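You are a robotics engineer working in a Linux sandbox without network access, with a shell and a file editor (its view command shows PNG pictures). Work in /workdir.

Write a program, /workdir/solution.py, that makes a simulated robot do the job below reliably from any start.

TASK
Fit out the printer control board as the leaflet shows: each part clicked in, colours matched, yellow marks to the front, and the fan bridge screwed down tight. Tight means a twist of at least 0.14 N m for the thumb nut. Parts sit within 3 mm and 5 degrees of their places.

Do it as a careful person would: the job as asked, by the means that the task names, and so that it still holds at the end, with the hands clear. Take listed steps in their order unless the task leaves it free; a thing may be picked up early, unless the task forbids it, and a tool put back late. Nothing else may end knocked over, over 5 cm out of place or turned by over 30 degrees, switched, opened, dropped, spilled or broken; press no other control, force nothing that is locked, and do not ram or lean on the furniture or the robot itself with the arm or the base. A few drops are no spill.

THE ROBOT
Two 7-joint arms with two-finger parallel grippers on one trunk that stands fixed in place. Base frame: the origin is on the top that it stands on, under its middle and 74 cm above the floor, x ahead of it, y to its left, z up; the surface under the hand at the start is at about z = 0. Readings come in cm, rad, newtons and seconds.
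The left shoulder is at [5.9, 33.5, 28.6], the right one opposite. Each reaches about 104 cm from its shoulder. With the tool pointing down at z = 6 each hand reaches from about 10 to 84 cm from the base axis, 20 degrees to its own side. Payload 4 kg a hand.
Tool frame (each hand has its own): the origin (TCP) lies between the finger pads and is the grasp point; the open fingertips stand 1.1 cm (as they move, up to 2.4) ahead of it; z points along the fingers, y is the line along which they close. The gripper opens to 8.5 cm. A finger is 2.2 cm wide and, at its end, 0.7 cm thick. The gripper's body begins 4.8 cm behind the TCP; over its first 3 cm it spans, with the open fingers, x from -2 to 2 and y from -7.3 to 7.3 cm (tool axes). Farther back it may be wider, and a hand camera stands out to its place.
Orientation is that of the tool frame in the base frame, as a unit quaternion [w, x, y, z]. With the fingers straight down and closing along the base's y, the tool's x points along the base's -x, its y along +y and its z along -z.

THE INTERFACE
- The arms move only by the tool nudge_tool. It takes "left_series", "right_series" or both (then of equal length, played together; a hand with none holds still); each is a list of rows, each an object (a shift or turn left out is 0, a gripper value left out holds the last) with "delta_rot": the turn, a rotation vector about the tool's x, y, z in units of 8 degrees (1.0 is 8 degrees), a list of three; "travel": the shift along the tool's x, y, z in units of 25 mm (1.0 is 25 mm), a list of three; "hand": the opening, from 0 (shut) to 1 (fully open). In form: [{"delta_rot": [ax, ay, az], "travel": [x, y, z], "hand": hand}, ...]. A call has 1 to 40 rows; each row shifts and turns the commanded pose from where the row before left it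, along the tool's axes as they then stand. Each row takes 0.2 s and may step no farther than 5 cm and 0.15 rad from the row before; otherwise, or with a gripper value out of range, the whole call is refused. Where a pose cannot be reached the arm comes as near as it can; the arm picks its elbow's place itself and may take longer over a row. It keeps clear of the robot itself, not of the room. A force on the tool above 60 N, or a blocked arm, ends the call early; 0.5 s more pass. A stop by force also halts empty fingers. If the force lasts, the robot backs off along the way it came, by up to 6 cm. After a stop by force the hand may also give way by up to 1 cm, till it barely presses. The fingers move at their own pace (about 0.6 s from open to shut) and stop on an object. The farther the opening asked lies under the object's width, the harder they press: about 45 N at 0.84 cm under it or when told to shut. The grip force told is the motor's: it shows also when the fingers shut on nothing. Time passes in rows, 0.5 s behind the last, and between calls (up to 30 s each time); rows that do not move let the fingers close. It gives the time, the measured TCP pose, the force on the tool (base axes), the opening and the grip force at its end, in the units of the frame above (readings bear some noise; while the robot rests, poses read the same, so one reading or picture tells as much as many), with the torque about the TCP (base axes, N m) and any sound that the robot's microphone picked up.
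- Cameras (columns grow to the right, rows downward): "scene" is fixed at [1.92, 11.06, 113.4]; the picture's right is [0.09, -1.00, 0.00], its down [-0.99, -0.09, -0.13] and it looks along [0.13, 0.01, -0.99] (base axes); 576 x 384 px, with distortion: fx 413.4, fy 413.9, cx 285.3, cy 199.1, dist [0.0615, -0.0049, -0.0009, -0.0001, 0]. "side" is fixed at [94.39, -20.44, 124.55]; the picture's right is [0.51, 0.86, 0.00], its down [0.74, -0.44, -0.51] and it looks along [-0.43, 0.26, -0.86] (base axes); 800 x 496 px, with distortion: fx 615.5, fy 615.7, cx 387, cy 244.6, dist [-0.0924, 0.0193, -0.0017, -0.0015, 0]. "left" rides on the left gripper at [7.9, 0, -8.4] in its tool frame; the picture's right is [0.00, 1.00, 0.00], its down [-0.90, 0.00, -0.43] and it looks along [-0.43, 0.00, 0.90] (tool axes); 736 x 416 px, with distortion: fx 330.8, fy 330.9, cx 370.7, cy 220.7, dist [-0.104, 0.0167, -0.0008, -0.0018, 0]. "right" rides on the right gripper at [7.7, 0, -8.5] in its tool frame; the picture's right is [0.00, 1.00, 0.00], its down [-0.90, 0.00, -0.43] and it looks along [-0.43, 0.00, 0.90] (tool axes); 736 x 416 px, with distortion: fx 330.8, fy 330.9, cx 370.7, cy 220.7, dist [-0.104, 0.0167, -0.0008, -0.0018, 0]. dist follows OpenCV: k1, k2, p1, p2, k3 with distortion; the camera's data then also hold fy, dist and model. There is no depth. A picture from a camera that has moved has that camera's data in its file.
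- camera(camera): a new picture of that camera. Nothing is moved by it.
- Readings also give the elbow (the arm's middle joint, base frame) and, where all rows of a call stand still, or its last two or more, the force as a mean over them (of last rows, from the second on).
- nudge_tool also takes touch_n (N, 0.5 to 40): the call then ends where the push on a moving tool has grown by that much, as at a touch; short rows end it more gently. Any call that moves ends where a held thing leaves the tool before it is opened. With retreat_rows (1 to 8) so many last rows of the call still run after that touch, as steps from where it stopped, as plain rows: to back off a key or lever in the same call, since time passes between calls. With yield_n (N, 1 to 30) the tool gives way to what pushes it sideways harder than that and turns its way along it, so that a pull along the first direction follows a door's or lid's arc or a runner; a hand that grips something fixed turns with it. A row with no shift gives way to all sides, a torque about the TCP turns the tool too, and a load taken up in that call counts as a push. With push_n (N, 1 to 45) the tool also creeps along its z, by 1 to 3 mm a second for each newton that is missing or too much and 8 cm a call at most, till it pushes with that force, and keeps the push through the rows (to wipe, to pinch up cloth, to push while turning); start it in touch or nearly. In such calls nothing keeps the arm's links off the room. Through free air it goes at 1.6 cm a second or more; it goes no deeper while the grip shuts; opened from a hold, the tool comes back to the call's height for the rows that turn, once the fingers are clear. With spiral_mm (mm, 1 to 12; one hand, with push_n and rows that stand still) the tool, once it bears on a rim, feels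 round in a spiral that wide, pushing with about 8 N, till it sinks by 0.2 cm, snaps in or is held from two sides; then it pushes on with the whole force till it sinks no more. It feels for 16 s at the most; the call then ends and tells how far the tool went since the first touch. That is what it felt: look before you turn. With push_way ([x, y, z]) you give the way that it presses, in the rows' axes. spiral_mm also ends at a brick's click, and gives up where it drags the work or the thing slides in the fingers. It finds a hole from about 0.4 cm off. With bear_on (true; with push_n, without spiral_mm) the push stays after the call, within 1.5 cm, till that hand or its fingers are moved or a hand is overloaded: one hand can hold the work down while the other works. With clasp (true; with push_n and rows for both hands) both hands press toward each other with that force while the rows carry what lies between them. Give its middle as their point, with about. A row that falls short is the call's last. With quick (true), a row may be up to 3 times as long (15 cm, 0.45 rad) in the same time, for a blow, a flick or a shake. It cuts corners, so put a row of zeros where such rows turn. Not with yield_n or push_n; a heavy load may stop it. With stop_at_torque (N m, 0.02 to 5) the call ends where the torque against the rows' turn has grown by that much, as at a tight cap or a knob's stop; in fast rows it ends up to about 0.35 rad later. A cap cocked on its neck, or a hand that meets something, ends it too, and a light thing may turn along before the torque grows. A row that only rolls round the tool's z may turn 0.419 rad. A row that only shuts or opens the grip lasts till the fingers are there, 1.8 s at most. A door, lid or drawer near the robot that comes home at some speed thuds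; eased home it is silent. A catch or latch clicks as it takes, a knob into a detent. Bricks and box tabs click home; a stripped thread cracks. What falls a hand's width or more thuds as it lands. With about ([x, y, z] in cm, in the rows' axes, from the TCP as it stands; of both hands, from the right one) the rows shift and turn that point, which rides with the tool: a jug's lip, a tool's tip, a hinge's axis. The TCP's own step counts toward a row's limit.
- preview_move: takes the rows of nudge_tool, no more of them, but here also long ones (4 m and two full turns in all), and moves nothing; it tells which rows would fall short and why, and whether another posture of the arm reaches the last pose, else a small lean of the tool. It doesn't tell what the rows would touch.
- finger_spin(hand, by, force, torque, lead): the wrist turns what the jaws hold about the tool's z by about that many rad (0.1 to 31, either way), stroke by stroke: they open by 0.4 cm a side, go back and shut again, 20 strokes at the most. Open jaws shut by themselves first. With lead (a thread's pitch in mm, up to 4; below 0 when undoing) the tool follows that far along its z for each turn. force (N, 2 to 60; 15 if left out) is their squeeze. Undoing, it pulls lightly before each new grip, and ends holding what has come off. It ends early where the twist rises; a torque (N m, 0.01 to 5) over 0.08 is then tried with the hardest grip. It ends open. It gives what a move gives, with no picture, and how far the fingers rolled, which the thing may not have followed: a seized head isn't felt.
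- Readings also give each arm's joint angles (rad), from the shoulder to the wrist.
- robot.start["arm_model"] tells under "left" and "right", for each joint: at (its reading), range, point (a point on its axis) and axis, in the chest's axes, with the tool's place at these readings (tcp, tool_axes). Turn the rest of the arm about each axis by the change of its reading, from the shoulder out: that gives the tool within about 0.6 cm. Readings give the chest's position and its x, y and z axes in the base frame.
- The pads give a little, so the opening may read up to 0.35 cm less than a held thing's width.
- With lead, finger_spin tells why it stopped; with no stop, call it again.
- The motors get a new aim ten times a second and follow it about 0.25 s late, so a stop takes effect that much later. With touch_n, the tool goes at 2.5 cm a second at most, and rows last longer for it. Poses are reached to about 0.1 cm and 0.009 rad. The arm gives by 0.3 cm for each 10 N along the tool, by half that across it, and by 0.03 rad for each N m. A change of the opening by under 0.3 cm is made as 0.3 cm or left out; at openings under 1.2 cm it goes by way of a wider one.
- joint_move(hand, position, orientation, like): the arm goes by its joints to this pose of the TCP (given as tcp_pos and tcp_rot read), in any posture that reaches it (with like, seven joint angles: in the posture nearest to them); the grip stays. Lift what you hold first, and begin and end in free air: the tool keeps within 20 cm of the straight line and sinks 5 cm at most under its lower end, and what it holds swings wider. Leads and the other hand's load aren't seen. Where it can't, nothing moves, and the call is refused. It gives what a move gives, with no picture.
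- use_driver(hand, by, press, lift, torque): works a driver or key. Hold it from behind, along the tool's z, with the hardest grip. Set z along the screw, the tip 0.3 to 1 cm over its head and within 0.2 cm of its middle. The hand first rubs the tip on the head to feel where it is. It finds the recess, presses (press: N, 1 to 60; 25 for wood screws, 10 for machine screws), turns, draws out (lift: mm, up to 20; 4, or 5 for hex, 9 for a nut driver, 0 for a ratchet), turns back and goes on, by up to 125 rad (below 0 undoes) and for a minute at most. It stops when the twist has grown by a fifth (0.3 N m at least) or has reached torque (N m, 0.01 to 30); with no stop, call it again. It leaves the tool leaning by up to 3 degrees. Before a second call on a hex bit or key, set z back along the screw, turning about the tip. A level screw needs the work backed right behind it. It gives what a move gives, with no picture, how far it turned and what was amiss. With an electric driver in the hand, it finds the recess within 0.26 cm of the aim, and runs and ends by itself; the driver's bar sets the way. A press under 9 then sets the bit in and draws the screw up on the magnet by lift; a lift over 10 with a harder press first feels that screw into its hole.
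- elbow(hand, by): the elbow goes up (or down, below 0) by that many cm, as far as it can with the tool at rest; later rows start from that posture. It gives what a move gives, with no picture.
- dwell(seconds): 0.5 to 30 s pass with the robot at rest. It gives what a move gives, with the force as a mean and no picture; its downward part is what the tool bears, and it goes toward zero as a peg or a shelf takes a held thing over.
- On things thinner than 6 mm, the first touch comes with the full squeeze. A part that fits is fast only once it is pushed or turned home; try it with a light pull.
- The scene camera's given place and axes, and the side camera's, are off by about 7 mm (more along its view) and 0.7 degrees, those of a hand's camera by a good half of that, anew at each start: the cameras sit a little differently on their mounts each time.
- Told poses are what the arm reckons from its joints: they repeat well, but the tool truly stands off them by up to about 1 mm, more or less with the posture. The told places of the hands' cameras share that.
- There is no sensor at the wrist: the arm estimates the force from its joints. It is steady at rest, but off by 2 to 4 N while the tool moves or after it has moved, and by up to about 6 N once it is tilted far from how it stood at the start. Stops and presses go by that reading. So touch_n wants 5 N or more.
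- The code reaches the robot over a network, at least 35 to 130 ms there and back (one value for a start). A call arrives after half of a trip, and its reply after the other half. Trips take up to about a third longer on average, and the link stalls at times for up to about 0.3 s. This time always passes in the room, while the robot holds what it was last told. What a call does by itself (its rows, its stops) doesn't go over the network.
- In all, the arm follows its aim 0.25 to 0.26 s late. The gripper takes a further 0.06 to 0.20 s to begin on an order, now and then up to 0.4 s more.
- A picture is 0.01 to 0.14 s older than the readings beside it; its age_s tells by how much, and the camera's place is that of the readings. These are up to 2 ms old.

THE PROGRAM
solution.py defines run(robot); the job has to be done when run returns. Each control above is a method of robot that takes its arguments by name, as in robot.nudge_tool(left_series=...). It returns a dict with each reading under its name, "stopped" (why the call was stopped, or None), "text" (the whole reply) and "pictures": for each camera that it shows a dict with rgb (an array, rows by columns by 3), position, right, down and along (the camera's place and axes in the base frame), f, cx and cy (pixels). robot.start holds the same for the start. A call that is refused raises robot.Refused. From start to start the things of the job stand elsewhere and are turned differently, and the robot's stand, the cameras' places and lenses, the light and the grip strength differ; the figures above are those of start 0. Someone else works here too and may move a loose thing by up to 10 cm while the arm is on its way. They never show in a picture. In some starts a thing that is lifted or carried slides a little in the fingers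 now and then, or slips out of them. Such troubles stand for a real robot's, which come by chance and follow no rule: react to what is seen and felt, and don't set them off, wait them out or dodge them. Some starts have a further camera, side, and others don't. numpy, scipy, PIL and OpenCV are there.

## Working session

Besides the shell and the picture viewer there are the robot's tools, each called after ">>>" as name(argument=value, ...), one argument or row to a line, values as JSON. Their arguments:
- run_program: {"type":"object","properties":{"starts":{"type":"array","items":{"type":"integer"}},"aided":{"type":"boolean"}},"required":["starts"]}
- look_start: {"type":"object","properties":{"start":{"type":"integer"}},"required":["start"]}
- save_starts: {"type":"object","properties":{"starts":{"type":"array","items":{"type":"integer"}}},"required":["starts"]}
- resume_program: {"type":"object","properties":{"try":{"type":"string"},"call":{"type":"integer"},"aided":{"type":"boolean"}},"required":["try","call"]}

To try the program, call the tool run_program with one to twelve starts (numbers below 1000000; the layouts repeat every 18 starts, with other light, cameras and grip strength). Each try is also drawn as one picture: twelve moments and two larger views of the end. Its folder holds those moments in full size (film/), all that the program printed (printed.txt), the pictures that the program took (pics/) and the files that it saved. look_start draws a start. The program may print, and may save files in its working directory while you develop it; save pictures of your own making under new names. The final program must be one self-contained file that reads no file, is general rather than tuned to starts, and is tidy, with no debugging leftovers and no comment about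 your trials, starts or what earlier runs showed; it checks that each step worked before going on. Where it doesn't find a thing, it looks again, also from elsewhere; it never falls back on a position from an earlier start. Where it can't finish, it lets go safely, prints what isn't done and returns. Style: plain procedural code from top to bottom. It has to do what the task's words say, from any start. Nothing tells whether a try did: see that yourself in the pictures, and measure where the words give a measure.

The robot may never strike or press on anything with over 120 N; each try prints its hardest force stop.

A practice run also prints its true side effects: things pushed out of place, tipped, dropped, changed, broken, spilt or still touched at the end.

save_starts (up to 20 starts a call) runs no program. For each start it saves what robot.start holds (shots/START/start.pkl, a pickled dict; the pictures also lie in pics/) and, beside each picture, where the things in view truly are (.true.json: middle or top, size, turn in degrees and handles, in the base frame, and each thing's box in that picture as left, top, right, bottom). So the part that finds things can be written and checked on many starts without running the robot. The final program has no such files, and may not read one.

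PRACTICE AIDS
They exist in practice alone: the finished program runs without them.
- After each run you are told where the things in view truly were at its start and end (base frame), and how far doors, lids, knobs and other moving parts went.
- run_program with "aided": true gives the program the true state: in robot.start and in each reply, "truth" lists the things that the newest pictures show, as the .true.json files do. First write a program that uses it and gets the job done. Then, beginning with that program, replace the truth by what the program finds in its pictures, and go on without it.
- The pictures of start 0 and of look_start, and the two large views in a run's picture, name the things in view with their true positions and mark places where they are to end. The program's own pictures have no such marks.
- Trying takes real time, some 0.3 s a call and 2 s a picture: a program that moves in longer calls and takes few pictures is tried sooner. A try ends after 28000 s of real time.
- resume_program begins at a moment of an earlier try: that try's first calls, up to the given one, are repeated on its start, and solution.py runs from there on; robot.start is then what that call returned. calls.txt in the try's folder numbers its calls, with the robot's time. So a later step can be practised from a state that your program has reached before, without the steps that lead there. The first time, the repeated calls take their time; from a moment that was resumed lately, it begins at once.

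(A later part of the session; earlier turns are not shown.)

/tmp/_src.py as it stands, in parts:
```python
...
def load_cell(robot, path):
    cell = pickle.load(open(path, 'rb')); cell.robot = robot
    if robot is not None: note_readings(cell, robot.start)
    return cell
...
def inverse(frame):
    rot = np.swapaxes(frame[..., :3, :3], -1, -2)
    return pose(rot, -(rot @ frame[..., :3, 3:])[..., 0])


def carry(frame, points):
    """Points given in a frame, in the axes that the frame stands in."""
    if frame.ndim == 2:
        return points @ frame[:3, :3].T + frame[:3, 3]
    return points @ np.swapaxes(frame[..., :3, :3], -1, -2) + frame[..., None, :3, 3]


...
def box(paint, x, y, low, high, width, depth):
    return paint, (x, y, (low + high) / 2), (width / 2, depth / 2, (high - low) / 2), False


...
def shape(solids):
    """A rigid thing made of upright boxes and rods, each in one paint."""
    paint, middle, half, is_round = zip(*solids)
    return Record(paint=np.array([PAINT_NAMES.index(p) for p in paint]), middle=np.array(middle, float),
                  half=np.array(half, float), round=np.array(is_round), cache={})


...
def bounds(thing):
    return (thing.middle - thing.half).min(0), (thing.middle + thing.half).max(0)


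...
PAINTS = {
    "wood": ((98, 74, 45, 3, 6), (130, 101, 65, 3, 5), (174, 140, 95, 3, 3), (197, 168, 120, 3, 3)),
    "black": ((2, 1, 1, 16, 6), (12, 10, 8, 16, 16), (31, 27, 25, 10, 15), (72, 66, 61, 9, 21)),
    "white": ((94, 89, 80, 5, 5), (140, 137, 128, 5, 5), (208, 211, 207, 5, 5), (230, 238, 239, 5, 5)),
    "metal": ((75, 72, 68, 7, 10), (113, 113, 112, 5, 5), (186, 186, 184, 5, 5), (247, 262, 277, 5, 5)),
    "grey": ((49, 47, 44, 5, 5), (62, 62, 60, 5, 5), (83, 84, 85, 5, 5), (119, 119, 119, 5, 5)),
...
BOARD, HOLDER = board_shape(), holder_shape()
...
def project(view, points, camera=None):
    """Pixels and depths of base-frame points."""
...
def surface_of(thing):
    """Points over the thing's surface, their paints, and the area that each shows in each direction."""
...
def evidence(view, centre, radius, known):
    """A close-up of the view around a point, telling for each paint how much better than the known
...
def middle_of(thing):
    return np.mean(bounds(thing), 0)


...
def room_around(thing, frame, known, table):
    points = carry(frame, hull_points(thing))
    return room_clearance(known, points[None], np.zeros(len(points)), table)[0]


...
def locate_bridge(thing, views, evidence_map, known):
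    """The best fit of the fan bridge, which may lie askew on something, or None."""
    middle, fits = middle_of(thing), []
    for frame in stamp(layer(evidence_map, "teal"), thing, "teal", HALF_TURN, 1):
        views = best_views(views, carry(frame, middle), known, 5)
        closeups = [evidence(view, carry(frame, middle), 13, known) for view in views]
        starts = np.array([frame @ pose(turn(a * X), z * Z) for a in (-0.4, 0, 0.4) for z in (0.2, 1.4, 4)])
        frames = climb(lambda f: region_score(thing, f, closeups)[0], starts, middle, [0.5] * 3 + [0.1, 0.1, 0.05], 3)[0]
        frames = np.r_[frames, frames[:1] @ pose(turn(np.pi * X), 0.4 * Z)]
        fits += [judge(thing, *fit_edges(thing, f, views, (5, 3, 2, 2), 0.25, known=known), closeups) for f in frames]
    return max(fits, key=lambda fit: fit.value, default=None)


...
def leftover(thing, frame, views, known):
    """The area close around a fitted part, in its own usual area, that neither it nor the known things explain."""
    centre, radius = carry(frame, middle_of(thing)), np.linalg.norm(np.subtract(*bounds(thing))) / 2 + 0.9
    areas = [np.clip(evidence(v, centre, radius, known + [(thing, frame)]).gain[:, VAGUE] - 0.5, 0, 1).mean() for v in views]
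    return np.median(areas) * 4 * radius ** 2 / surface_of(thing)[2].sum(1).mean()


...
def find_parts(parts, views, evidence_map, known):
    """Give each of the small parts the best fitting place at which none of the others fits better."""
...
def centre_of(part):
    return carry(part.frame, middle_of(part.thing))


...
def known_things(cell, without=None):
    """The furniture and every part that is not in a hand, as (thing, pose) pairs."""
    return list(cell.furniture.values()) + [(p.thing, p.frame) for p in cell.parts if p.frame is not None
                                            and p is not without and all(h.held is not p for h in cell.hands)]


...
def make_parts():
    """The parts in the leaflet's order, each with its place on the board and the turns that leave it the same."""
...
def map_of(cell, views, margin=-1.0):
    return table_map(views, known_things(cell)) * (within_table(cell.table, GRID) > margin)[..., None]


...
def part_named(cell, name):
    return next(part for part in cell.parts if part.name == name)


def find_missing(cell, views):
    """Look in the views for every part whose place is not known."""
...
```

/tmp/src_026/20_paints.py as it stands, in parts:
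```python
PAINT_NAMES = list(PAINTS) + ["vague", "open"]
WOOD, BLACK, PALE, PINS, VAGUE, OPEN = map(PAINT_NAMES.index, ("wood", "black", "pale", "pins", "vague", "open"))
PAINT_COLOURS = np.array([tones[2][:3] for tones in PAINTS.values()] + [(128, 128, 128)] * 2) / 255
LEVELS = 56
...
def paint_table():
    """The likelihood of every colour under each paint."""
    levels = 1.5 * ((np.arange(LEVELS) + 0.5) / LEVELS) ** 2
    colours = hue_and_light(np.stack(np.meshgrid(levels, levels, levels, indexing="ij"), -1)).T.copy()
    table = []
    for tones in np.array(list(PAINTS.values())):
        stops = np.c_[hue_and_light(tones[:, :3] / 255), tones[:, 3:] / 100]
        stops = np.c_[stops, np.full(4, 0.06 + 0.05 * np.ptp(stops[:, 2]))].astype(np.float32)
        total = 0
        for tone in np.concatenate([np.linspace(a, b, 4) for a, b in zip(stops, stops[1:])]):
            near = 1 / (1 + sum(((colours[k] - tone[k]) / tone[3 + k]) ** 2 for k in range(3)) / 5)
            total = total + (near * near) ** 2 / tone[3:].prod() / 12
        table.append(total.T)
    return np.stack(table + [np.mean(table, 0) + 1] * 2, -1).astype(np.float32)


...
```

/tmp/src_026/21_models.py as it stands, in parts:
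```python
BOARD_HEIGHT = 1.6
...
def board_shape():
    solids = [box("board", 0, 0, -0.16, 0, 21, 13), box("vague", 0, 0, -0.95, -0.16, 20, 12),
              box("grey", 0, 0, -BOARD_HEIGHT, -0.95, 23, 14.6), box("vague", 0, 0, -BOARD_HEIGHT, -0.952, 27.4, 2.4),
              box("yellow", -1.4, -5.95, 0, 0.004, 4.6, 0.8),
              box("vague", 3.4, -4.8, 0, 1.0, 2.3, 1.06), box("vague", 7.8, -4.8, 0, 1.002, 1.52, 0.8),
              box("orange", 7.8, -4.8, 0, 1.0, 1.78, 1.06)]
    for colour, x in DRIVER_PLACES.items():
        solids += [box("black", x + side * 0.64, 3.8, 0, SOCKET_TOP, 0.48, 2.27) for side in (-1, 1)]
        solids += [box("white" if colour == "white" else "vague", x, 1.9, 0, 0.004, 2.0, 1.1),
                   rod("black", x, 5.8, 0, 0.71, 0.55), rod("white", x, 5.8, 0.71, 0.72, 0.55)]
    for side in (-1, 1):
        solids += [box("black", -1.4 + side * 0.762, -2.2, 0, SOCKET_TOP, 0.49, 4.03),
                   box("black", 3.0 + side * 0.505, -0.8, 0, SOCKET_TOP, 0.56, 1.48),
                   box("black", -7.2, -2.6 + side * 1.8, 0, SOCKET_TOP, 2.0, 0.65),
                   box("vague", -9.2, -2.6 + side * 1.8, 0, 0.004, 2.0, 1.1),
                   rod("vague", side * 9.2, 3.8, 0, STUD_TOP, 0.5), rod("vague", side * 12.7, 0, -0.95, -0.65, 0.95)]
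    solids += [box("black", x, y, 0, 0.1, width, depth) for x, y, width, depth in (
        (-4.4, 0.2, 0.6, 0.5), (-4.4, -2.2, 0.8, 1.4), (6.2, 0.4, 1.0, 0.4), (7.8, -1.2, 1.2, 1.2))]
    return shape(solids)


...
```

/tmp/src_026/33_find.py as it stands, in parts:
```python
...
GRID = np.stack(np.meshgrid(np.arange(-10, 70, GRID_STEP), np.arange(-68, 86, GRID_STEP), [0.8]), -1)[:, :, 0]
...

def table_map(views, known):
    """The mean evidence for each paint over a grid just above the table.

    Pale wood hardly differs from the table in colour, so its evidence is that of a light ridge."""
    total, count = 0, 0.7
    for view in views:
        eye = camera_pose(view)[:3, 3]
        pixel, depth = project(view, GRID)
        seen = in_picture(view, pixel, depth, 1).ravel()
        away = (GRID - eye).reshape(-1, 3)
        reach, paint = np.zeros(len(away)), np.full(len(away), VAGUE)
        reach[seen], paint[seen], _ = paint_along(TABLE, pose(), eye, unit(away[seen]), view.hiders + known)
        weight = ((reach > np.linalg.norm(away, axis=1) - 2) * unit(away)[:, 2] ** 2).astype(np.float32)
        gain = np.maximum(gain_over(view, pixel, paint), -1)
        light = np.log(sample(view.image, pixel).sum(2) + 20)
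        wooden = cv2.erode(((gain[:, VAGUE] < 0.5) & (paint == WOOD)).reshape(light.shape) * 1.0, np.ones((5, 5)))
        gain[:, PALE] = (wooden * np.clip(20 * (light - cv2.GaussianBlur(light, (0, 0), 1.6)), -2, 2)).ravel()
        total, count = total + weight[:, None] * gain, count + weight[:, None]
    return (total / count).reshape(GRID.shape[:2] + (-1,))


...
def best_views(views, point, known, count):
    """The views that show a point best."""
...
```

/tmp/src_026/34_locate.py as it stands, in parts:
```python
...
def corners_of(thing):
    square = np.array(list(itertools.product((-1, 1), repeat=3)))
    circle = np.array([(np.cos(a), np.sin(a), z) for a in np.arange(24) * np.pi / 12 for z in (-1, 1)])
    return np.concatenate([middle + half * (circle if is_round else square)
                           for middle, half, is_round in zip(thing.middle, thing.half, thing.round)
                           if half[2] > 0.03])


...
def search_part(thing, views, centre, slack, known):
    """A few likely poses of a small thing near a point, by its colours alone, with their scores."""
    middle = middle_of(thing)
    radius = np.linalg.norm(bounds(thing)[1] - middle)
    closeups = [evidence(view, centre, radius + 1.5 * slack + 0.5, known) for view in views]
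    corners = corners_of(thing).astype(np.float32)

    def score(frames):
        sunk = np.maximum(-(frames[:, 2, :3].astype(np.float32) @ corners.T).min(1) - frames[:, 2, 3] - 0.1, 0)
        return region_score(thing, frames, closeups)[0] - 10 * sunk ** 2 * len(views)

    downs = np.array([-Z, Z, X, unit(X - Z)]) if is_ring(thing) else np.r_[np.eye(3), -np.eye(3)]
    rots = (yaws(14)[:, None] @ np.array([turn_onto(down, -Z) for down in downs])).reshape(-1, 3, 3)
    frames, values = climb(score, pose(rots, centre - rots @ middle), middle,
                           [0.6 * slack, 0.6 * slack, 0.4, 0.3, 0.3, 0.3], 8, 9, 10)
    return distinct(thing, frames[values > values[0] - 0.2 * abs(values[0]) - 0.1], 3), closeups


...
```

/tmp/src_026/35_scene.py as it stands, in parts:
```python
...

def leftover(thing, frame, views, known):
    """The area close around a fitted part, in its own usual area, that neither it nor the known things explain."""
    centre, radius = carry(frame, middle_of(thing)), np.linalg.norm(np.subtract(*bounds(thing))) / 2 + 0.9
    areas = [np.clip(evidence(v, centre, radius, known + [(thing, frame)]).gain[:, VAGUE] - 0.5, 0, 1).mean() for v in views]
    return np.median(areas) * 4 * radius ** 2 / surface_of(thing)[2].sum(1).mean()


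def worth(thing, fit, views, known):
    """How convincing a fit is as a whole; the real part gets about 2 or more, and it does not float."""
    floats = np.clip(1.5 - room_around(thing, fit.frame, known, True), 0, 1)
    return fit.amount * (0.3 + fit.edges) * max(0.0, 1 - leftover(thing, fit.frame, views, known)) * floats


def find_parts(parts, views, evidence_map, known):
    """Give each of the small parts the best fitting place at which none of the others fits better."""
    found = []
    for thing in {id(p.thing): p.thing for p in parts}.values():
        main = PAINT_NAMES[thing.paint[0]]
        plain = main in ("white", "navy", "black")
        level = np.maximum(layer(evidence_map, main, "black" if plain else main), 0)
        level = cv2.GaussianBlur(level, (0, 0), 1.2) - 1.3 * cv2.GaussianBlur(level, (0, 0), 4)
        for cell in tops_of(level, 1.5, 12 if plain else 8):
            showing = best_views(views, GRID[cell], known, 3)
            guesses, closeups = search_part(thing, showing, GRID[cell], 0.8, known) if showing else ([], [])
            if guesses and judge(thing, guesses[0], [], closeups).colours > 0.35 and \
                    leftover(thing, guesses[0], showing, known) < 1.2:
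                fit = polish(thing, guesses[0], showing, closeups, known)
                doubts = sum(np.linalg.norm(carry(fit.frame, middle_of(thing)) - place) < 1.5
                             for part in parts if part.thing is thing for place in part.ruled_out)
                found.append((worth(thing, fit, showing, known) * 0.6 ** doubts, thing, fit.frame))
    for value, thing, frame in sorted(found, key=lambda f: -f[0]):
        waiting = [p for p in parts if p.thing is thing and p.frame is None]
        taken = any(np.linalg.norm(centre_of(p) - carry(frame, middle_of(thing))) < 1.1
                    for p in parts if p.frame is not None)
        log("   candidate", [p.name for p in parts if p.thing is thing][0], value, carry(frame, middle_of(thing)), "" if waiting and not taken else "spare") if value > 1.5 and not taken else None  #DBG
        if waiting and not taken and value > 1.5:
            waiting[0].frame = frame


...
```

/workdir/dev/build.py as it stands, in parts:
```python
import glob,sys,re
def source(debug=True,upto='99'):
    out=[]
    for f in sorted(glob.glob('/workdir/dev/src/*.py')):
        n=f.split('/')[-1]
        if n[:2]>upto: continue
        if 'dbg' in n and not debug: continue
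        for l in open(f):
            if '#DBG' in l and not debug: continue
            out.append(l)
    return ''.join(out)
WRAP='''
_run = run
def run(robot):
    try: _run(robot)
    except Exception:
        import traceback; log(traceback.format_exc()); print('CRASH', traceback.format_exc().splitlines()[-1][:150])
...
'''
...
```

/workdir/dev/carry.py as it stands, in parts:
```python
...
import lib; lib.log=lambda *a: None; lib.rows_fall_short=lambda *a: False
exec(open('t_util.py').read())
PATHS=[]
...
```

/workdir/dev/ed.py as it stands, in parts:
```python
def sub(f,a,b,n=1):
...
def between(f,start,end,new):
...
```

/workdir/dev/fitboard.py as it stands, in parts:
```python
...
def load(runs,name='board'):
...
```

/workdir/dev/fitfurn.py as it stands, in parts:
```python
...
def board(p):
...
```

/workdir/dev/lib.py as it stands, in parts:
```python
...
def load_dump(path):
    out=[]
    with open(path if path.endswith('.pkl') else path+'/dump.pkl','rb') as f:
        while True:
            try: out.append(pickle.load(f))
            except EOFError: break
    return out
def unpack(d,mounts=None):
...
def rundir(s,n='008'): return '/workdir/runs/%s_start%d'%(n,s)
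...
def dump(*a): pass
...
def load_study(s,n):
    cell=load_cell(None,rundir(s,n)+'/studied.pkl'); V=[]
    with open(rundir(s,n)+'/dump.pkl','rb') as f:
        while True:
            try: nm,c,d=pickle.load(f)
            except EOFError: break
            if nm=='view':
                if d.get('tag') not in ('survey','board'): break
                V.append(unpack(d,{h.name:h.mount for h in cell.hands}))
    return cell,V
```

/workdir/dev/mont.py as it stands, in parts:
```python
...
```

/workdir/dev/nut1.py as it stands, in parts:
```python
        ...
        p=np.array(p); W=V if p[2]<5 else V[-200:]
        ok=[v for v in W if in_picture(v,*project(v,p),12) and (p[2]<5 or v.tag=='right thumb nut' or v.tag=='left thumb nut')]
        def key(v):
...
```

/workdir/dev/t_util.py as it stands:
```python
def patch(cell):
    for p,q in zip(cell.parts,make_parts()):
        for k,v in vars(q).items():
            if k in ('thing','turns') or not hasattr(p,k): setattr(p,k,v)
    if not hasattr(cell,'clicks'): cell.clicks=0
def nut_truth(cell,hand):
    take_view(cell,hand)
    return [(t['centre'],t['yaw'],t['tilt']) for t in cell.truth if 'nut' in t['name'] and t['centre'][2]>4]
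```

View /workdir/viz/lb.png

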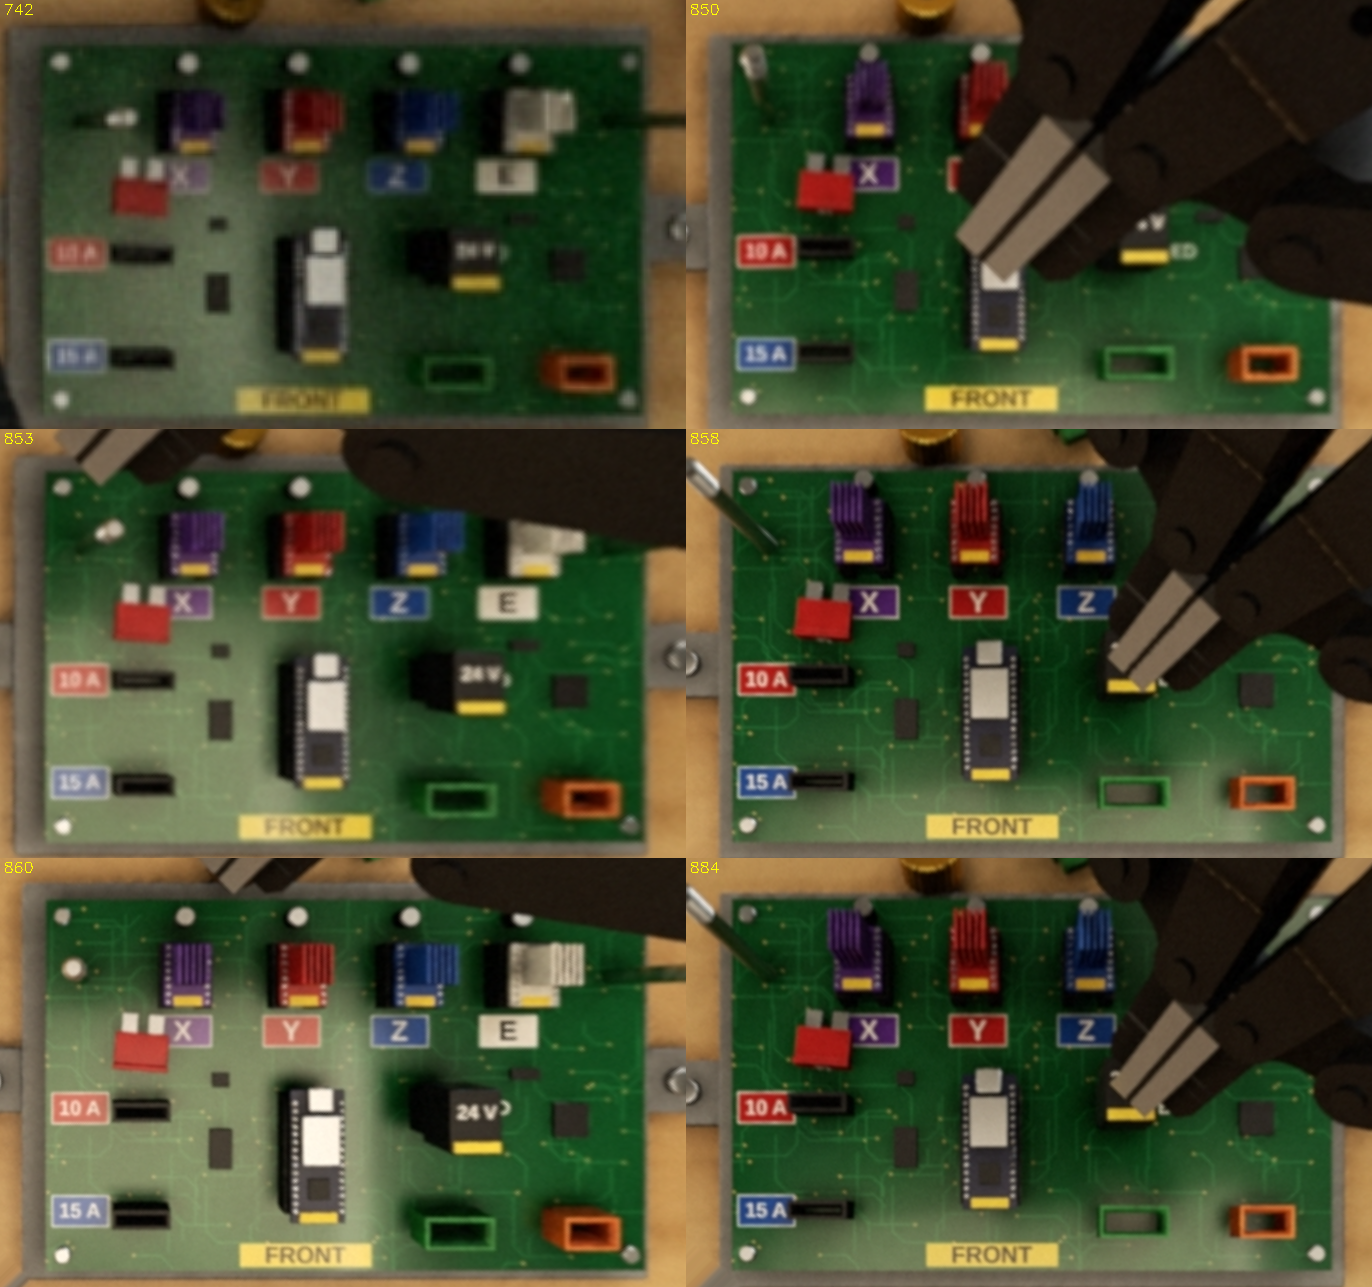

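```bash
cd /workdir/dev; export OMP_NUM_THREADS=1 PYTHONPATH=.:$PYTHONPATH; cat src/31_edges.py; grep -n "VAGUE\|OPEN" src/*.py | cut -c1-170; sed -n 60,124p src/10_geometry.py
```

```text
def edge_points(thing, eye, step):
    """Points on the outlines of the thing's solids as seen from an eye: solid, place in it, direction."""
    solids, places, directions = [], [], []
    for k, half in enumerate(thing.half):
        if thing.round[k]:
            angle = np.pi * cell_middles(np.pi * half[0], min(step, half[0]))
            ring = np.stack([np.cos(angle), np.sin(angle), 0 * angle], 1)
            lines = [(ring + side * Z, np.cross(Z, ring)) for side in (-1, 1)]
            across = unit(np.cross(Z, eye - thing.middle[k] + 1e-6 * X))
            lines += [(side * across + cell_middles(half[2], step)[:, None] * Z, Z) for side in (-1, 1)]
        else:
            lines = [(cell_middles(half[i], step)[:, None] * a + s * b + t * c, a)
                     for i, (a, b, c) in enumerate(((X, Y, Z), (Y, Z, X), (Z, X, Y))) if half[i] > 0.1
                     for s in (-1, 1) for t in (-1, 1)]
        for place, direction in lines:
            solids.append(np.full(len(place), k))
            places.append(place)
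            directions.append(np.broadcast_to(direction, place.shape))
    return np.concatenate(solids), np.concatenate(places), np.concatenate(directions)


def paint_along(thing, frame, eye, rays, hiders):
    """Range and paint that each ray meets first; hiders are (thing, pose) pairs, and OPEN is none."""
    reach, paint = np.full(len(rays), np.inf), np.full(len(rays), OPEN)
    own = np.zeros(len(rays), bool)
    for k, (other, other_frame) in enumerate([(thing, frame)] + list(hiders)):
        low, high = bounds(other)
        middle, radius = carry(other_frame, (low + high) / 2) - eye, np.linalg.norm(high - low) / 2
        near = np.flatnonzero(middle @ middle - np.maximum(rays @ middle, 0) ** 2 < radius ** 2)
        if len(near):
            far, solid = cast(other, carry(inverse(other_frame), eye), rays[near] @ other_frame[:3, :3])
            hit = far < reach[near]
            reach[near[hit]], paint[near[hit]], own[near[hit]] = far[hit], other.paint[solid[hit]], k == 0
    return reach, paint, own


def match_edges(view, thing, frame, search, step, hiders):
    """Pair points on the thing's colour edges with the nearest fitting edge in the picture."""
    camera = camera_pose(view)
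    eye = camera[:3, 3]
    solid, place, direction = edge_points(thing, carry(inverse(frame), eye), step)
    local = thing.middle[solid] + thing.half[solid] * place
    points = carry(frame, local)
    pixel, depth = project(view, points, camera)
    keep = in_picture(view, pixel, depth, search + 3)
    keep[keep] = paint_along(thing, frame, eye, unit(points[keep] - eye), hiders)[0] > \
        np.linalg.norm(points[keep] - eye, axis=1) - 0.04
    solid, place, local, points, pixel, depth = (a[keep] for a in (solid, place, local, points, pixel, depth))
    direction = direction[keep] @ frame[:3, :3].T
    sideways = unit(np.cross(points - eye, direction)) * depth[:, None] / view.focal[0]
    sides = [paint_along(thing, frame, eye, unit(points + by * sideways - eye), hiders)
             for by in (-2.0, -0.7, 0.7, 2.0)]
    before, after = sides[1][1], sides[2][1]
    bend = np.minimum(sides[0][0], 999) + np.minimum(sides[3][0], 999) - 2 * np.linalg.norm(points - eye, axis=1)
    crease = sides[1][2] & sides[2][2] & (np.abs(bend) > 2 * depth / view.focal[0])
    keep = ((before != after) | crease) & (sides[0][1] == before) & (sides[3][1] == after)
    keep &= (sides[1][2] | (before == OPEN)) & (sides[2][2] | (after == OPEN)) | \
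        (sides[1][2] & (sides[2][0] > sides[1][0])) | (sides[2][2] & (sides[1][0] > sides[2][0]))
    keep &= ~np.isin(before, (PINS, VAGUE)) & ~np.isin(after, (PINS, VAGUE))
    if not keep.any():
        return None
    solid, place, local, points, pixel, direction, sideways, before, after = (
        a[keep] for a in (solid, place, local, points, pixel, direction, sideways, before, after))
    along = unit(project(view, points + 0.01 * direction, camera)[0] - pixel)
    normal = np.stack([-along[:, 1], along[:, 0]], 1)
    normal *= np.sign(((project(view, points + sideways, camera)[0] - pixel) * normal).sum(1))[:, None]
    offsets = np.arange(-search - 2, search + 2.1, 0.5)
    line = pixel[:, None] + offsets[:, None] * normal[:, None]
    profile = sum(sample(view.image, line + by * along[:, None]) for by in (-1, 0, 1)) * view.gain / 3
    first = np.where((before == OPEN)[:, None], profile[:, :3].mean(1), PAINT_COLOURS[before])
    second = np.where((after == OPEN)[:, None], profile[:, -3:].mean(1), PAINT_COLOURS[after])
    crease = before == after
    profile = profile ** 2 / (profile.max(1, keepdims=True) + profile.min(1, keepdims=True) + 0.01)
    rise = ((profile[:, 4:] - profile[:, :-4]) * unit(second - first * ~crease[:, None])[:, None]).sum(2)
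    rise[crease] = np.abs(rise[crease])
    offsets = offsets[2:-2]
    peaks = (rise[:, 1:-1] >= rise[:, :-2]) & (rise[:, 1:-1] > rise[:, 2:])
    best = (np.where(peaks, rise[:, 1:-1], 0) * np.exp(-0.5 * (offsets[1:-1] / search) ** 2)).argmax(1) + 1
    row = np.arange(len(best))
    left, top, right = rise[row, best - 1], rise[row, best], rise[row, best + 1]
    found = offsets[best] + 0.25 * (left - right) / np.minimum(left - 2 * top + right, -1e-6)
    weight = np.where(peaks[row, best - 1], np.clip((top - 0.02) / 0.12, 0, 1), 0)
    return Record(view=view, solid=solid, place=place, local=local, normal=normal, weight=weight, crease=crease,
                  target=(pixel * normal).sum(1) + np.clip(found, -search - 1, search + 1))


def edge_errors(match, frame, camera):
    return (project(match.view, carry(frame, match.local), camera)[0] * match.normal).sum(1) - match.target


def solve(errors, weight, start, spread, scale, mean=0.0):
    """Robust least squares for pixel errors, with a normal prior of the given spread on each unknown."""
    value = np.array(start, float)
    base = errors(value)
    slope = np.stack([(errors(value + 1e-4 * e) - base) / 1e-4 for e in np.eye(len(value))], 1)
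    change = np.zeros(len(value))
    for soft in (3 * scale, 2 * scale, scale, scale, scale):
        trust = weight / (1 + ((base + slope @ change) / soft) ** 2) ** 2
        change = -np.linalg.solve(slope.T @ (trust[:, None] * slope) + np.diag(1 / np.square(spread)),
                                  slope.T @ (trust * base) + (value - mean) / np.square(spread))
    return value + change


def fit_edges(thing, frame, views, searches, step, spread=(0.5, 0.5, 0.5, 0.2, 0.2, 0.2), axes=None, known=()):
    """Refine a pose till the thing's edges lie on those in the views. Gives it with the last matches.

    The spread tells how far it may shift along and turn about the axes, its own if none are given."""
    hinge = pose(frame[:3, :3] if axes is None else axes, carry(frame, np.mean(bounds(thing), 0)))
    rest, change, matches = inverse(hinge) @ frame, np.zeros(6), []
    for search in searches:
        matches = [m for m in (match_edges(v, thing, frame, search, step, v.hiders + list(known)) for v in views) if m]
        if not matches:
            break
        cameras = [camera_pose(m.view) for m in matches]
        change = solve(lambda six: np.concatenate([edge_errors(m, hinge @ twist(six) @ rest, c)
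                                                   for m, c in zip(matches, cameras)]),
                       np.concatenate([m.weight for m in matches]), change, np.array(spread), 0.3 * search + 0.2)
        frame = hinge @ twist(change) @ rest
    return frame, matches


def edge_agreement(matches, frame, doubt=1):
    """The share of the expected edge points that have a clear edge within a pixel; doubt counts as so many more."""
    if not matches:
        return 0.0
    agree = np.concatenate([(m.weight * (np.abs(edge_errors(m, frame, camera_pose(m.view))) < 1))[~m.crease]
                            for m in matches])
    return float(agree.sum() / (len(agree) + doubt))
src/20_paints.py:2:WOOD, BLACK, PALE, PINS, VAGUE, OPEN = map(PAINT_NAMES.index, ("wood", "black", "pale", "pins", "vague", "open"))
src/31_edges.py:25:    """Range and paint that each ray meets first; hiders are (thing, pose) pairs, and OPEN is none."""
src/31_edges.py:26:    reach, paint = np.full(len(rays), np.inf), np.full(len(rays), OPEN)
src/31_edges.py:59:    keep &= (sides[1][2] | (before == OPEN)) & (sides[2][2] | (after == OPEN)) | \
src/31_edges.py:61:    keep &= ~np.isin(before, (PINS, VAGUE)) & ~np.isin(after, (PINS, VAGUE))
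src/31_edges.py:72:    first = np.where((before == OPEN)[:, None], profile[:, :3].mean(1), PAINT_COLOURS[before])
src/31_edges.py:73:    second = np.where((after == OPEN)[:, None], profile[:, -3:].mean(1), PAINT_COLOURS[after])
src/32_regions.py:33:    outer = (distance_to(thing, points + 0.002 * normals) > 0) & (paints != VAGUE) & (areas > 0.1 * step ** 2)
src/33_find.py:13:    expected = 0.8 * odds[np.arange(len(odds)), paint] + 0.2 * odds[:, VAGUE]
src/33_find.py:14:    return np.clip(np.log(0.95 * odds + 0.05 * odds[:, VAGUE:VAGUE + 1]) - np.log(expected)[:, None], -3, 3)
src/33_find.py:27:        reach, paint = np.zeros(len(away)), np.full(len(away), VAGUE)
src/33_find.py:32:        wooden = cv2.erode(((gain[:, VAGUE] < 0.5) & (paint == WOOD)).reshape(light.shape) * 1.0, np.ones((5, 5)))
src/33_find.py:40:    wood = cv2.erode((evidence_map[..., VAGUE] < -0.3).astype(np.uint8), np.ones((3, 3)))
src/35_scene.py:67:    areas = [np.clip(evidence(v, centre, radius, known + [(thing, frame)]).gain[:, VAGUE] - 0.5, 0, 1).mean() for v in views]
src/35_scene.py:119:            solid &= ~(in_picture(view, pixel, depth, 1) & (odds[..., WOOD] > 2 * odds[..., VAGUE]))
src/35_scene.py:121:    heights *= cv2.morphologyEx(np.sign(heights), cv2.MORPH_OPEN, np.ones((3, 3)))

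def box(paint, x, y, low, high, width, depth):
    return paint, (x, y, (low + high) / 2), (width / 2, depth / 2, (high - low) / 2), False


def rod(paint, x, y, low, high, diameter):
    return paint, (x, y, (low + high) / 2), (diameter / 2, diameter / 2, (high - low) / 2), True


def shape(solids):
    """A rigid thing made of upright boxes and rods, each in one paint."""
    paint, middle, half, is_round = zip(*solids)
    return Record(paint=np.array([PAINT_NAMES.index(p) for p in paint]), middle=np.array(middle, float),
                  half=np.array(half, float), round=np.array(is_round), cache={})


def is_ring(thing):
    return thing.round.all()


def is_reversible(thing):
    """Whether a thing is the same upside down."""
    return is_ring(thing) and np.ptp(thing.middle[:, 2]) < 0.01


def bounds(thing):
    return (thing.middle - thing.half).min(0), (thing.middle + thing.half).max(0)


def cast(thing, origin, rays):
    """How far each ray goes till it meets the thing, and the solid that it meets (-1 for none)."""
    start = (origin[..., None, :] - thing.middle).astype(np.float32)
    way = np.where(np.abs(rays) < 1e-7, 1e-7, rays)[:, None, :].astype(np.float32)
    half = thing.half.astype(np.float32)
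    centre = [-start[..., k] / way[..., k] for k in range(3)]
    spread = [half[:, k] / np.abs(way[..., k]) for k in range(3)]
    near = np.maximum(centre[0] - spread[0], centre[1] - spread[1])
    far = np.minimum(centre[0] + spread[0], centre[1] + spread[1])
    if thing.round.any():
        ox, oy, dx, dy = start[..., thing.round, 0], start[..., thing.round, 1], way[..., 0], way[..., 1]
        flat = dx * dx + dy * dy
        chord = (flat * half[thing.round, 0] ** 2 - (ox * dy - oy * dx) ** 2) / flat ** 2
        chord = np.sign(chord) * np.sqrt(np.abs(chord))
        near[:, thing.round] = -(ox * dx + oy * dy) / flat - chord
        far[:, thing.round] = -(ox * dx + oy * dy) / flat + chord
    near, far = np.maximum(near, centre[2] - spread[2]), np.minimum(far, centre[2] + spread[2])
    near = np.where((near <= far) & (far > 0), near, np.inf)
    reach = near.min(1)
    return reach, np.where(np.isfinite(reach), near.argmin(1), -1)


def distance_to(thing, points):
    """Signed distance from points in the thing's frame to its surface."""
    offset = np.abs(points[:, None, :].astype(np.float32) - thing.middle.astype(np.float32))
    x, y, z = (offset[..., k] - thing.half[:, k].astype(np.float32) for k in range(3))
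    if thing.round.any():
        x[:, thing.round] = np.hypot(offset[:, thing.round, 0], offset[:, thing.round, 1]) - thing.half[thing.round, 0]
        y[:, thing.round] = -9
    outside = np.sqrt(np.maximum(x, 0) ** 2 + np.maximum(y, 0) ** 2 + np.maximum(z, 0) ** 2)
    return (outside + np.minimum(np.maximum(np.maximum(x, y), z), 0)).min(1)


def cell_middles(half, step):
    count = max(1, int(round(2 * half / step)))
    return (np.arange(count) + 0.5) / count * 2 - 1
```

```bash
cd /workdir/dev; export OMP_NUM_THREADS=1 PYTHONPATH=.:$PYTHONPATH; cat > /tmp/c147.py <<'E'
from lib import *
import lib
exec(open('t_util.py').read())
cell=load_cell(None,rundir(147,'026')+'/after_5.pkl'); patch(cell); cell.furniture['board']=BOARD,cell.board
V=pickle.load(open('/tmp/v147.pkl','rb')); part=part_named(cell,'red fuse')
w0=lib.worth
def w(thing,fit,views,known):
    v=w0(thing,fit,views,known); print('   worth %.2f'%v,carry(fit.frame,middle_of(thing)).round(1),'col %.2f edges %.2f amount %.2f leftover %.2f room %.2f'%(fit.colours,fit.edges,fit.amount,leftover(thing,fit.frame,views,known),room_around(thing,fit.frame,known,True))); return v
lib.worth=w
for name,vs in (('first',V[:2]),('all',V[:22]),('second',V[22:24])):
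    print(name); part.frame=None; part.ruled_out=[]; t0=time.time()
    find_missing(cell,vs); print('  ->',None if part.frame is None else centre_of(part),'%.0fs'%(time.time()-t0))
E
python3 /tmp/c147.py
```

```text
first
   worth 0.00 [36.7  1.2  1.8] col 3.56 edges 0.61 amount 6.85 leftover 1.07 room 0.00
   worth 0.10 [37.3 -3.8  1.1] col 0.51 edges 0.81 amount 0.98 leftover 0.91 room -0.39
  -> None 1s
all
   worth 0.00 [37.7 -4.   1.1] col 0.98 edges 0.50 amount 1.89 leftover 1.13 room -0.37
  -> None 3s
second
   worth 1.85 [36.8  1.1  1.8] col 4.44 edges 0.74 amount 8.54 leftover 0.79 room -0.00
   worth 2.05 [37.  -4.   1.6] col 1.70 edges 0.77 amount 3.27 leftover 0.41 room -0.38
   worth 1.70 [34.4  3.4  1.6] col 1.27 edges 0.89 amount 2.45 leftover 0.42 room -0.30
   candidate red fuse 2.05 [36.964 -4.004  1.602] 
   candidate red fuse 1.85 [36.829  1.144  1.809] spare
   candidate red fuse 1.70 [34.377  3.368  1.625] spare
  -> [36.964 -4.004  1.602] 2s
```

```bash
cd /workdir/dev; export OMP_NUM_THREADS=1 PYTHONPATH=.:$PYTHONPATH; cat > /tmp/e.py <<'E'
from ed import *
sub('20_paints.py','''["vague", "open"]
WOOD, BLACK, PALE, PINS, VAGUE, OPEN = map(PAINT_NAMES.index, ("wood", "black", "pale", "pins", "vague", "open"))
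PAINT_COLOURS = np.array([tones[2][:3] for tones in PAINTS.values()] + [(128, 128, 128)] * 2) / 255''','''["vague", "open", "label"]
WOOD, BLACK, PALE, PINS, VAGUE, OPEN = map(PAINT_NAMES.index, ("wood", "black", "pale", "pins", "vague", "open"))
PAINT_COLOURS = np.array([tones[2][:3] for tones in PAINTS.values()] + [(128, 128, 128)] * 3) / 255''')
sub('20_paints.py','''    """The likelihood of every colour under each paint."""''','''    """The likelihood of every colour under each paint. Anything may be vague; a label may be as bright as a part."""''')
sub('20_paints.py','''    return np.stack(table + [np.mean(table, 0) + 1] * 2, -1).astype(np.float32)''','''    vague = np.mean(table, 0) + 1
    label = np.max([vague] + [table[PAINT_NAMES.index(name)] for name in ("red", "blue", "purple", "green")], 0)
    return np.stack(table + [vague, vague, label], -1).astype(np.float32)''')
sub('31_edges.py','''    keep &= ~np.isin(before, (PINS, VAGUE)) & ~np.isin(after, (PINS, VAGUE))''','''    keep &= ((before < PINS) | (before == OPEN)) & ((after < PINS) | (after == OPEN))''')
sub('21_models.py','box("vague", 3.4, -4.8','box("label", 3.4, -4.8')
sub('21_models.py','else "vague", x, 1.9','else "label", x, 1.9')
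sub('21_models.py','box("vague", -9.2, -2.6','box("label", -9.2, -2.6')
sub('33_find.py','''def table_map(views, known):
    """The mean evidence for each paint over a grid just above the table.
''','''def ground_under(points, known):
    """The height of the board's top for points that are well over it, else that of the table."""
    inside = [(np.abs(carry(inverse(f), points)[..., :2]) < (10, 6)).all(-1) for t, f in known if t is BOARD]
    return BOARD_HEIGHT * np.any(inside + [np.zeros(points.shape[:-1])], 0)


def table_map(views, known):
    """The mean evidence for each paint over a grid just above the table and the board.
''')
sub('33_find.py','''    total, count = 0, 0.7
''','''    total, count, grid = 0, 0.7, GRID + ground_under(GRID, known)[..., None] * Z
''')
sub('33_find.py','project(view, GRID)','project(view, grid)')
sub('33_find.py','away = (GRID - eye)','away = (grid - eye)')
sub('34_locate.py','''    corners = corners_of(thing).astype(np.float32)

    def score(frames):
        sunk = np.maximum(-(frames[:, 2, :3].astype(np.float32) @ corners.T).min(1) - frames[:, 2, 3] - 0.1, 0)''','''    corners, ground = corners_of(thing).astype(np.float32), ground_under(centre, known) - 0.1

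    def score(frames):
        sunk = np.maximum(ground - (frames[:, 2, :3].astype(np.float32) @ corners.T).min(1) - frames[:, 2, 3], 0)''')
between('35_scene.py','def leftover','def find_parts','''def leftover(thing, frame, views, known):
    """The area close around a fitted part, in its own usual area, that neither it nor the known things explain.

    It counts for less on the board, which is glossy and full of small print."""
    centre, radius = carry(frame, middle_of(thing)), np.linalg.norm(np.subtract(*bounds(thing))) / 2 + 0.9
    gains = [evidence(view, centre, radius, known + [(thing, frame)]).gain[:, VAGUE] for view in views]
    area = np.median([np.clip(gain - 0.5, 0, 1).mean() for gain in gains]) * 4 * radius ** 2
    return area / surface_of(thing)[2].sum(1).mean() * (0.3 if ground_under(centre, known) else 1)


def worth(thing, fit, views, known):
    """How convincing a fit is as a whole; the real part gets about 2 or more, and it neither floats nor sinks."""
    lowest = carry(fit.frame, corners_of(thing))[:, 2].min() - ground_under(carry(fit.frame, middle_of(thing)), known)
    rests = np.clip(min(1.5 - room_around(thing, fit.frame, known, True), 2.5 + 4 * lowest), 0, 1)
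    return fit.amount * (0.3 + fit.edges) * max(0.0, 1 - leftover(thing, fit.frame, views, known)) * rests


''')
sub('35_scene.py','''            showing = best_views(views, GRID[cell], known, 3)
            guesses, closeups = search_part(thing, showing, GRID[cell], 0.8, known) if showing else ([], [])''','''            centre = GRID[cell] + ground_under(GRID[cell], known) * Z
            showing = best_views(views, centre, known, 3)
            guesses, closeups = search_part(thing, showing, centre, 0.8, known) if showing else ([], [])''')
E
python3 /tmp/e.py; sed -i 's/^    if not hasattr(cell,.clicks.): cell.clicks=0/&\n    cell.furniture["board"]=BOARD,cell.board/' t_util.py; python3 /tmp/c147.py; grep -n "def best_views" -A14 src/*.py
```

```text
first
   worth 3.84 [36.7  1.2  1.8] col 3.20 edges 0.61 amount 6.16 leftover 0.31 room 0.00
   candidate red fuse 3.84 [36.724  1.233  1.809] 
  -> [36.724  1.233  1.809] 1s
all
   worth 4.53 [36.8  1.2  2. ] col 3.40 edges 0.81 amount 6.54 leftover 0.38 room 0.10
   candidate red fuse 4.53 [36.77   1.179  1.952] 
  -> [36.77   1.179  1.952] 2s
second
   worth 5.70 [36.8  1.1  1.8] col 3.69 edges 0.74 amount 7.11 leftover 0.23 room -0.00
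   candidate red fuse 5.70 [36.829  1.144  1.809] 
  -> [36.829  1.144  1.809] 1s
src/33_find.py:92:def best_views(views, point, known, count):
src/33_find.py-93-    """The views that show a point best."""
src/33_find.py-94-    worth = []
src/33_find.py-95-    for view in views:
src/33_find.py-96-        eye = camera_pose(view)[:3, 3]
src/33_find.py-97-        points = point + np.array([[0, 0, 0], [1, 1, 0], [1, -1, 0], [-1, 1, 0], [-1, -1, 0]]) * 0.8
src/33_find.py-98-        reach = paint_along(TABLE, pose(), eye, unit(points - eye), view.hiders + known)[0]
src/33_find.py-99-        distance = np.linalg.norm(point - eye)
src/33_find.py-100-        worth.append((in_picture(view, *project(view, points), 4) & (reach > distance - 3.5)).mean() ** 2 / distance)
src/33_find.py-101-    return [views[k] for k in np.argsort(worth)[::-1][:count] if worth[k] > 0.1 * max(worth)]
src/33_find.py-102-
src/33_find.py-103-
src/33_find.py-104-def yaws(count, full=2 * np.pi):
src/33_find.py-105-    return turn(np.arange(count)[:, None] * full / count * Z)
src/33_find.py-106-
```

```bash
cd /workdir/dev; export OMP_NUM_THREADS=1 PYTHONPATH=.:$PYTHONPATH; cat > phantom.py <<'E'
from lib import *
import lib,copy; lib.log=lambda *a: None
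exec(open('t_util.py').read())
for s in map(int,sys.argv[1:]):
    c0=load_cell(None,rundir(s,'026')+'/studied.pkl'); M={h.name:h.mount for h in c0.hands}
    V=[]
    with open(rundir(s,'026')+'/dump.pkl','rb') as f:
        while True:
            try: nm,c,d=pickle.load(f)
            except EOFError: break
            if nm=='view' and (d['tag'] in('board','left spacer') or c<40): V.append(unpack(d,M))
    sets=[('studied',[v for v in V if v.tag=='board'][:2]),('studied',[v for v in V if v.tag=='board'][3:5]),('studied',[v for v in V if v.tag=='survey']),('after_9',[v for v in V if v.tag=='left spacer'][:2])]
    for name,vs in sets:
        cell=load_cell(None,rundir(s,'026')+'/%s.pkl'%name); patch(cell); known=known_things(cell); m=map_of(cell,vs); out=[]
        w0=worth; rec=[]
        def w(thing,fit,views,known):
            v=w0(thing,fit,views,known); rec.append((v,carry(inverse(cell.board)@fit.frame,middle_of(thing)))); return v
        lib.worth=w
        for p in make_parts():
            if p.name in('fan bridge','right spacer','right thumb nut'): continue
            rec.clear(); find_parts([p],vs,m,known)
            out+=['%s %.1f %s'%(p.name[:10],v,q.round().astype(int)) for v,q in rec if v>1.0]
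        lib.worth=w0
        print(s,name,vs[0].tag if vs else None,'; '.join(out),flush=True)
E
(python3 phantom.py 140 141 142 143 144 > /tmp/pa.txt 2>&1 &); timeout 570 python3 phantom.py 146 148 149 150 151; sleep 5; cat /tmp/pa.txt
```

```text
146 studied board processor  1.3 [18  7 -1]; processor  1.3 [25  7 -1]
146 studied board white step 2.1 [-18 -25   0]; processor  1.4 [19  7 -1]; processor  1.8 [24  6 -1]
146 studied survey blue stepp 4.3 [-69 -13   0]; white step 4.1 [-16 -26   1]; blue fuse 1.1 [-68 -13   0]
146 after_9 left spacer white step 1.0 [ 44 -25   0]
148 studied board blue stepp 1.1 [-13  -5  -1]
148 studied board 
148 studied survey white step 2.5 [-12 -21   1]; relay 2.6 [ 23 -30   0]; relay 2.7 [ 15 -28   1]; processor  1.3 [-62   8   0]; orange ter 1.2 [-22 -40   1]
148 after_9 left spacer white step 1.5 [60  7  0]; white step 1.9 [ 52 -19   0]; white step 1.2 [60  6  0]; white step 1.3 [61 -9  0]; white step 1.3 [ 60 -12   0]
149 studied board 
149 studied board 
149 studied survey white step 2.3 [ 34 -26   2]; white step 2.7 [-26 -27   1]; relay 6.4 [ 14 -41   0]; orange ter 1.9 [-10 -40   0]; orange ter 1.2 [-12 -41  -1]; left space 1.1 [ -9 -40   1]; left space 2.0 [-35 -39   1]; left space 1.4 [-12 -40  -1]
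149 after_9 left spacer white step 1.5 [40  6 -1]; white step 3.8 [ 40 -25   0]; white step 1.1 [ 36 -25   1]; processor  1.3 [40  7 -1]; left thumb 1.2 [ 42 -11  -1]
150 studied board 
150 studied board 
150 studied survey blue stepp 4.8 [-69 -13   0]; relay 10.4 [ 17 -41   0]; relay 1.0 [37 10 -1]; orange ter 1.4 [ -5 -40   0]; orange ter 1.8 [-29 -41   0]; orange ter 1.5 [-18 -40   0]; left space 2.9 [ -5 -41  -1]
150 after_9 left spacer relay 2.0 [ 17 -31   1]; relay 2.4 [ 18 -32   1]
151 studied board processor  2.8 [28  9  0]; red fuse 1.4 [ -5 -10  -1]; left thumb 1.6 [  8 -15  -1]
151 studied board processor  2.2 [28 10  0]; left thumb 1.9 [  8 -15   0]
151 studied survey 
151 after_9 left spacer 
140 studied board processor  1.8 [18  7  0]
140 studied board purple ste 1.1 [-28   6  -1]; processor  1.2 [28  7 -1]; red fuse 1.4 [22  0 -1]
140 studied survey white step 1.1 [62 38  0]; white step 1.3 [-41 -42   1]; white step 1.3 [61 31  0]; white step 1.8 [ 11 -35   1]; white step 1.0 [54 16  1]; relay 1.4 [ 35 -10   0]; relay 3.1 [ 29 -16   1]; relay 1.7 [ 30 -17   1]; orange ter 3.4 [ 13 -39   1]; left space 3.1 [ 14 -39   1]
140 after_9 left spacer orange ter 1.3 [ 12 -40   0]; left space 2.4 [ 13 -40   1]
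141 studied board 
141 studied board white step 1.2 [-12   0   0]
141 studied survey white step 1.3 [13  0  0]; white step 1.1 [-13   0   0]; relay 1.2 [ -3 -32   1]; orange ter 3.2 [ -2 -41   2]; left space 1.3 [  0 -40   1]; left space 1.2 [-28 -40   0]
141 after_9 left spacer white step 1.3 [ 24 -26   1]; relay 1.9 [ -3 -30   1]; relay 2.1 [ -1 -32   1]; left space 1.9 [ 29 -18   0]
142 studied board 
142 studied board blue stepp 1.0 [-16 -12  -1]; white step 1.5 [-12 -20   1]
142 studied survey white step 3.6 [-11 -21   0]; white step 1.1 [-49 -40   1]; relay 1.9 [  6 -40   0]; relay 3.4 [-35 -41   0]; orange ter 1.2 [ -2 -40   1]; orange ter 1.1 [-32 -40   1]; left space 1.0 [-12 -40   1]; left space 1.6 [-22 -39   1]; left space 1.2 [-14 -39   1]
142 after_9 left spacer white step 3.6 [-16 -19   0]; white step 1.8 [-12 -20   1]
143 studied board white step 4.0 [-12 -15   1]; relay 2.6 [-4 18  1]
143 studied board white step 1.2 [-12 -15   1]
143 studied survey white step 1.9 [-16 -16   1]; relay 3.4 [24 41  0]; relay 5.5 [-29  41   0]; relay 5.9 [ 24 -25   2]; relay 2.2 [21 40  0]; processor  1.1 [-63   0  -1]; processor  1.0 [-28  41   0]
143 after_9 left spacer white step 1.7 [23 22  0]
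144 studied board 
144 studied board relay 1.1 [2 3 1]
144 studied survey blue stepp 1.5 [-70 -13   0]; white step 2.5 [-16 -26   0]; relay 4.2 [ 18 -41   1]; relay 10.6 [ 62 -26   0]; blue fuse 1.4 [-68 -14   0]; orange ter 1.7 [ -6 -41  -1]; left space 1.1 [-15 -40   0]; left space 2.4 [ -6 -41  -1]
144 after_9 left spacer blue stepp 1.4 [ 54 -38   1]; white step 1.1 [61 -3  0]; white step 1.2 [61 -8  1]; white step 1.5 [ 61 -11   0]; white step 1.4 [ 61 -22   0]; relay 1.8 [13  2  0]; relay 11.5 [ 60 -40   0]
```

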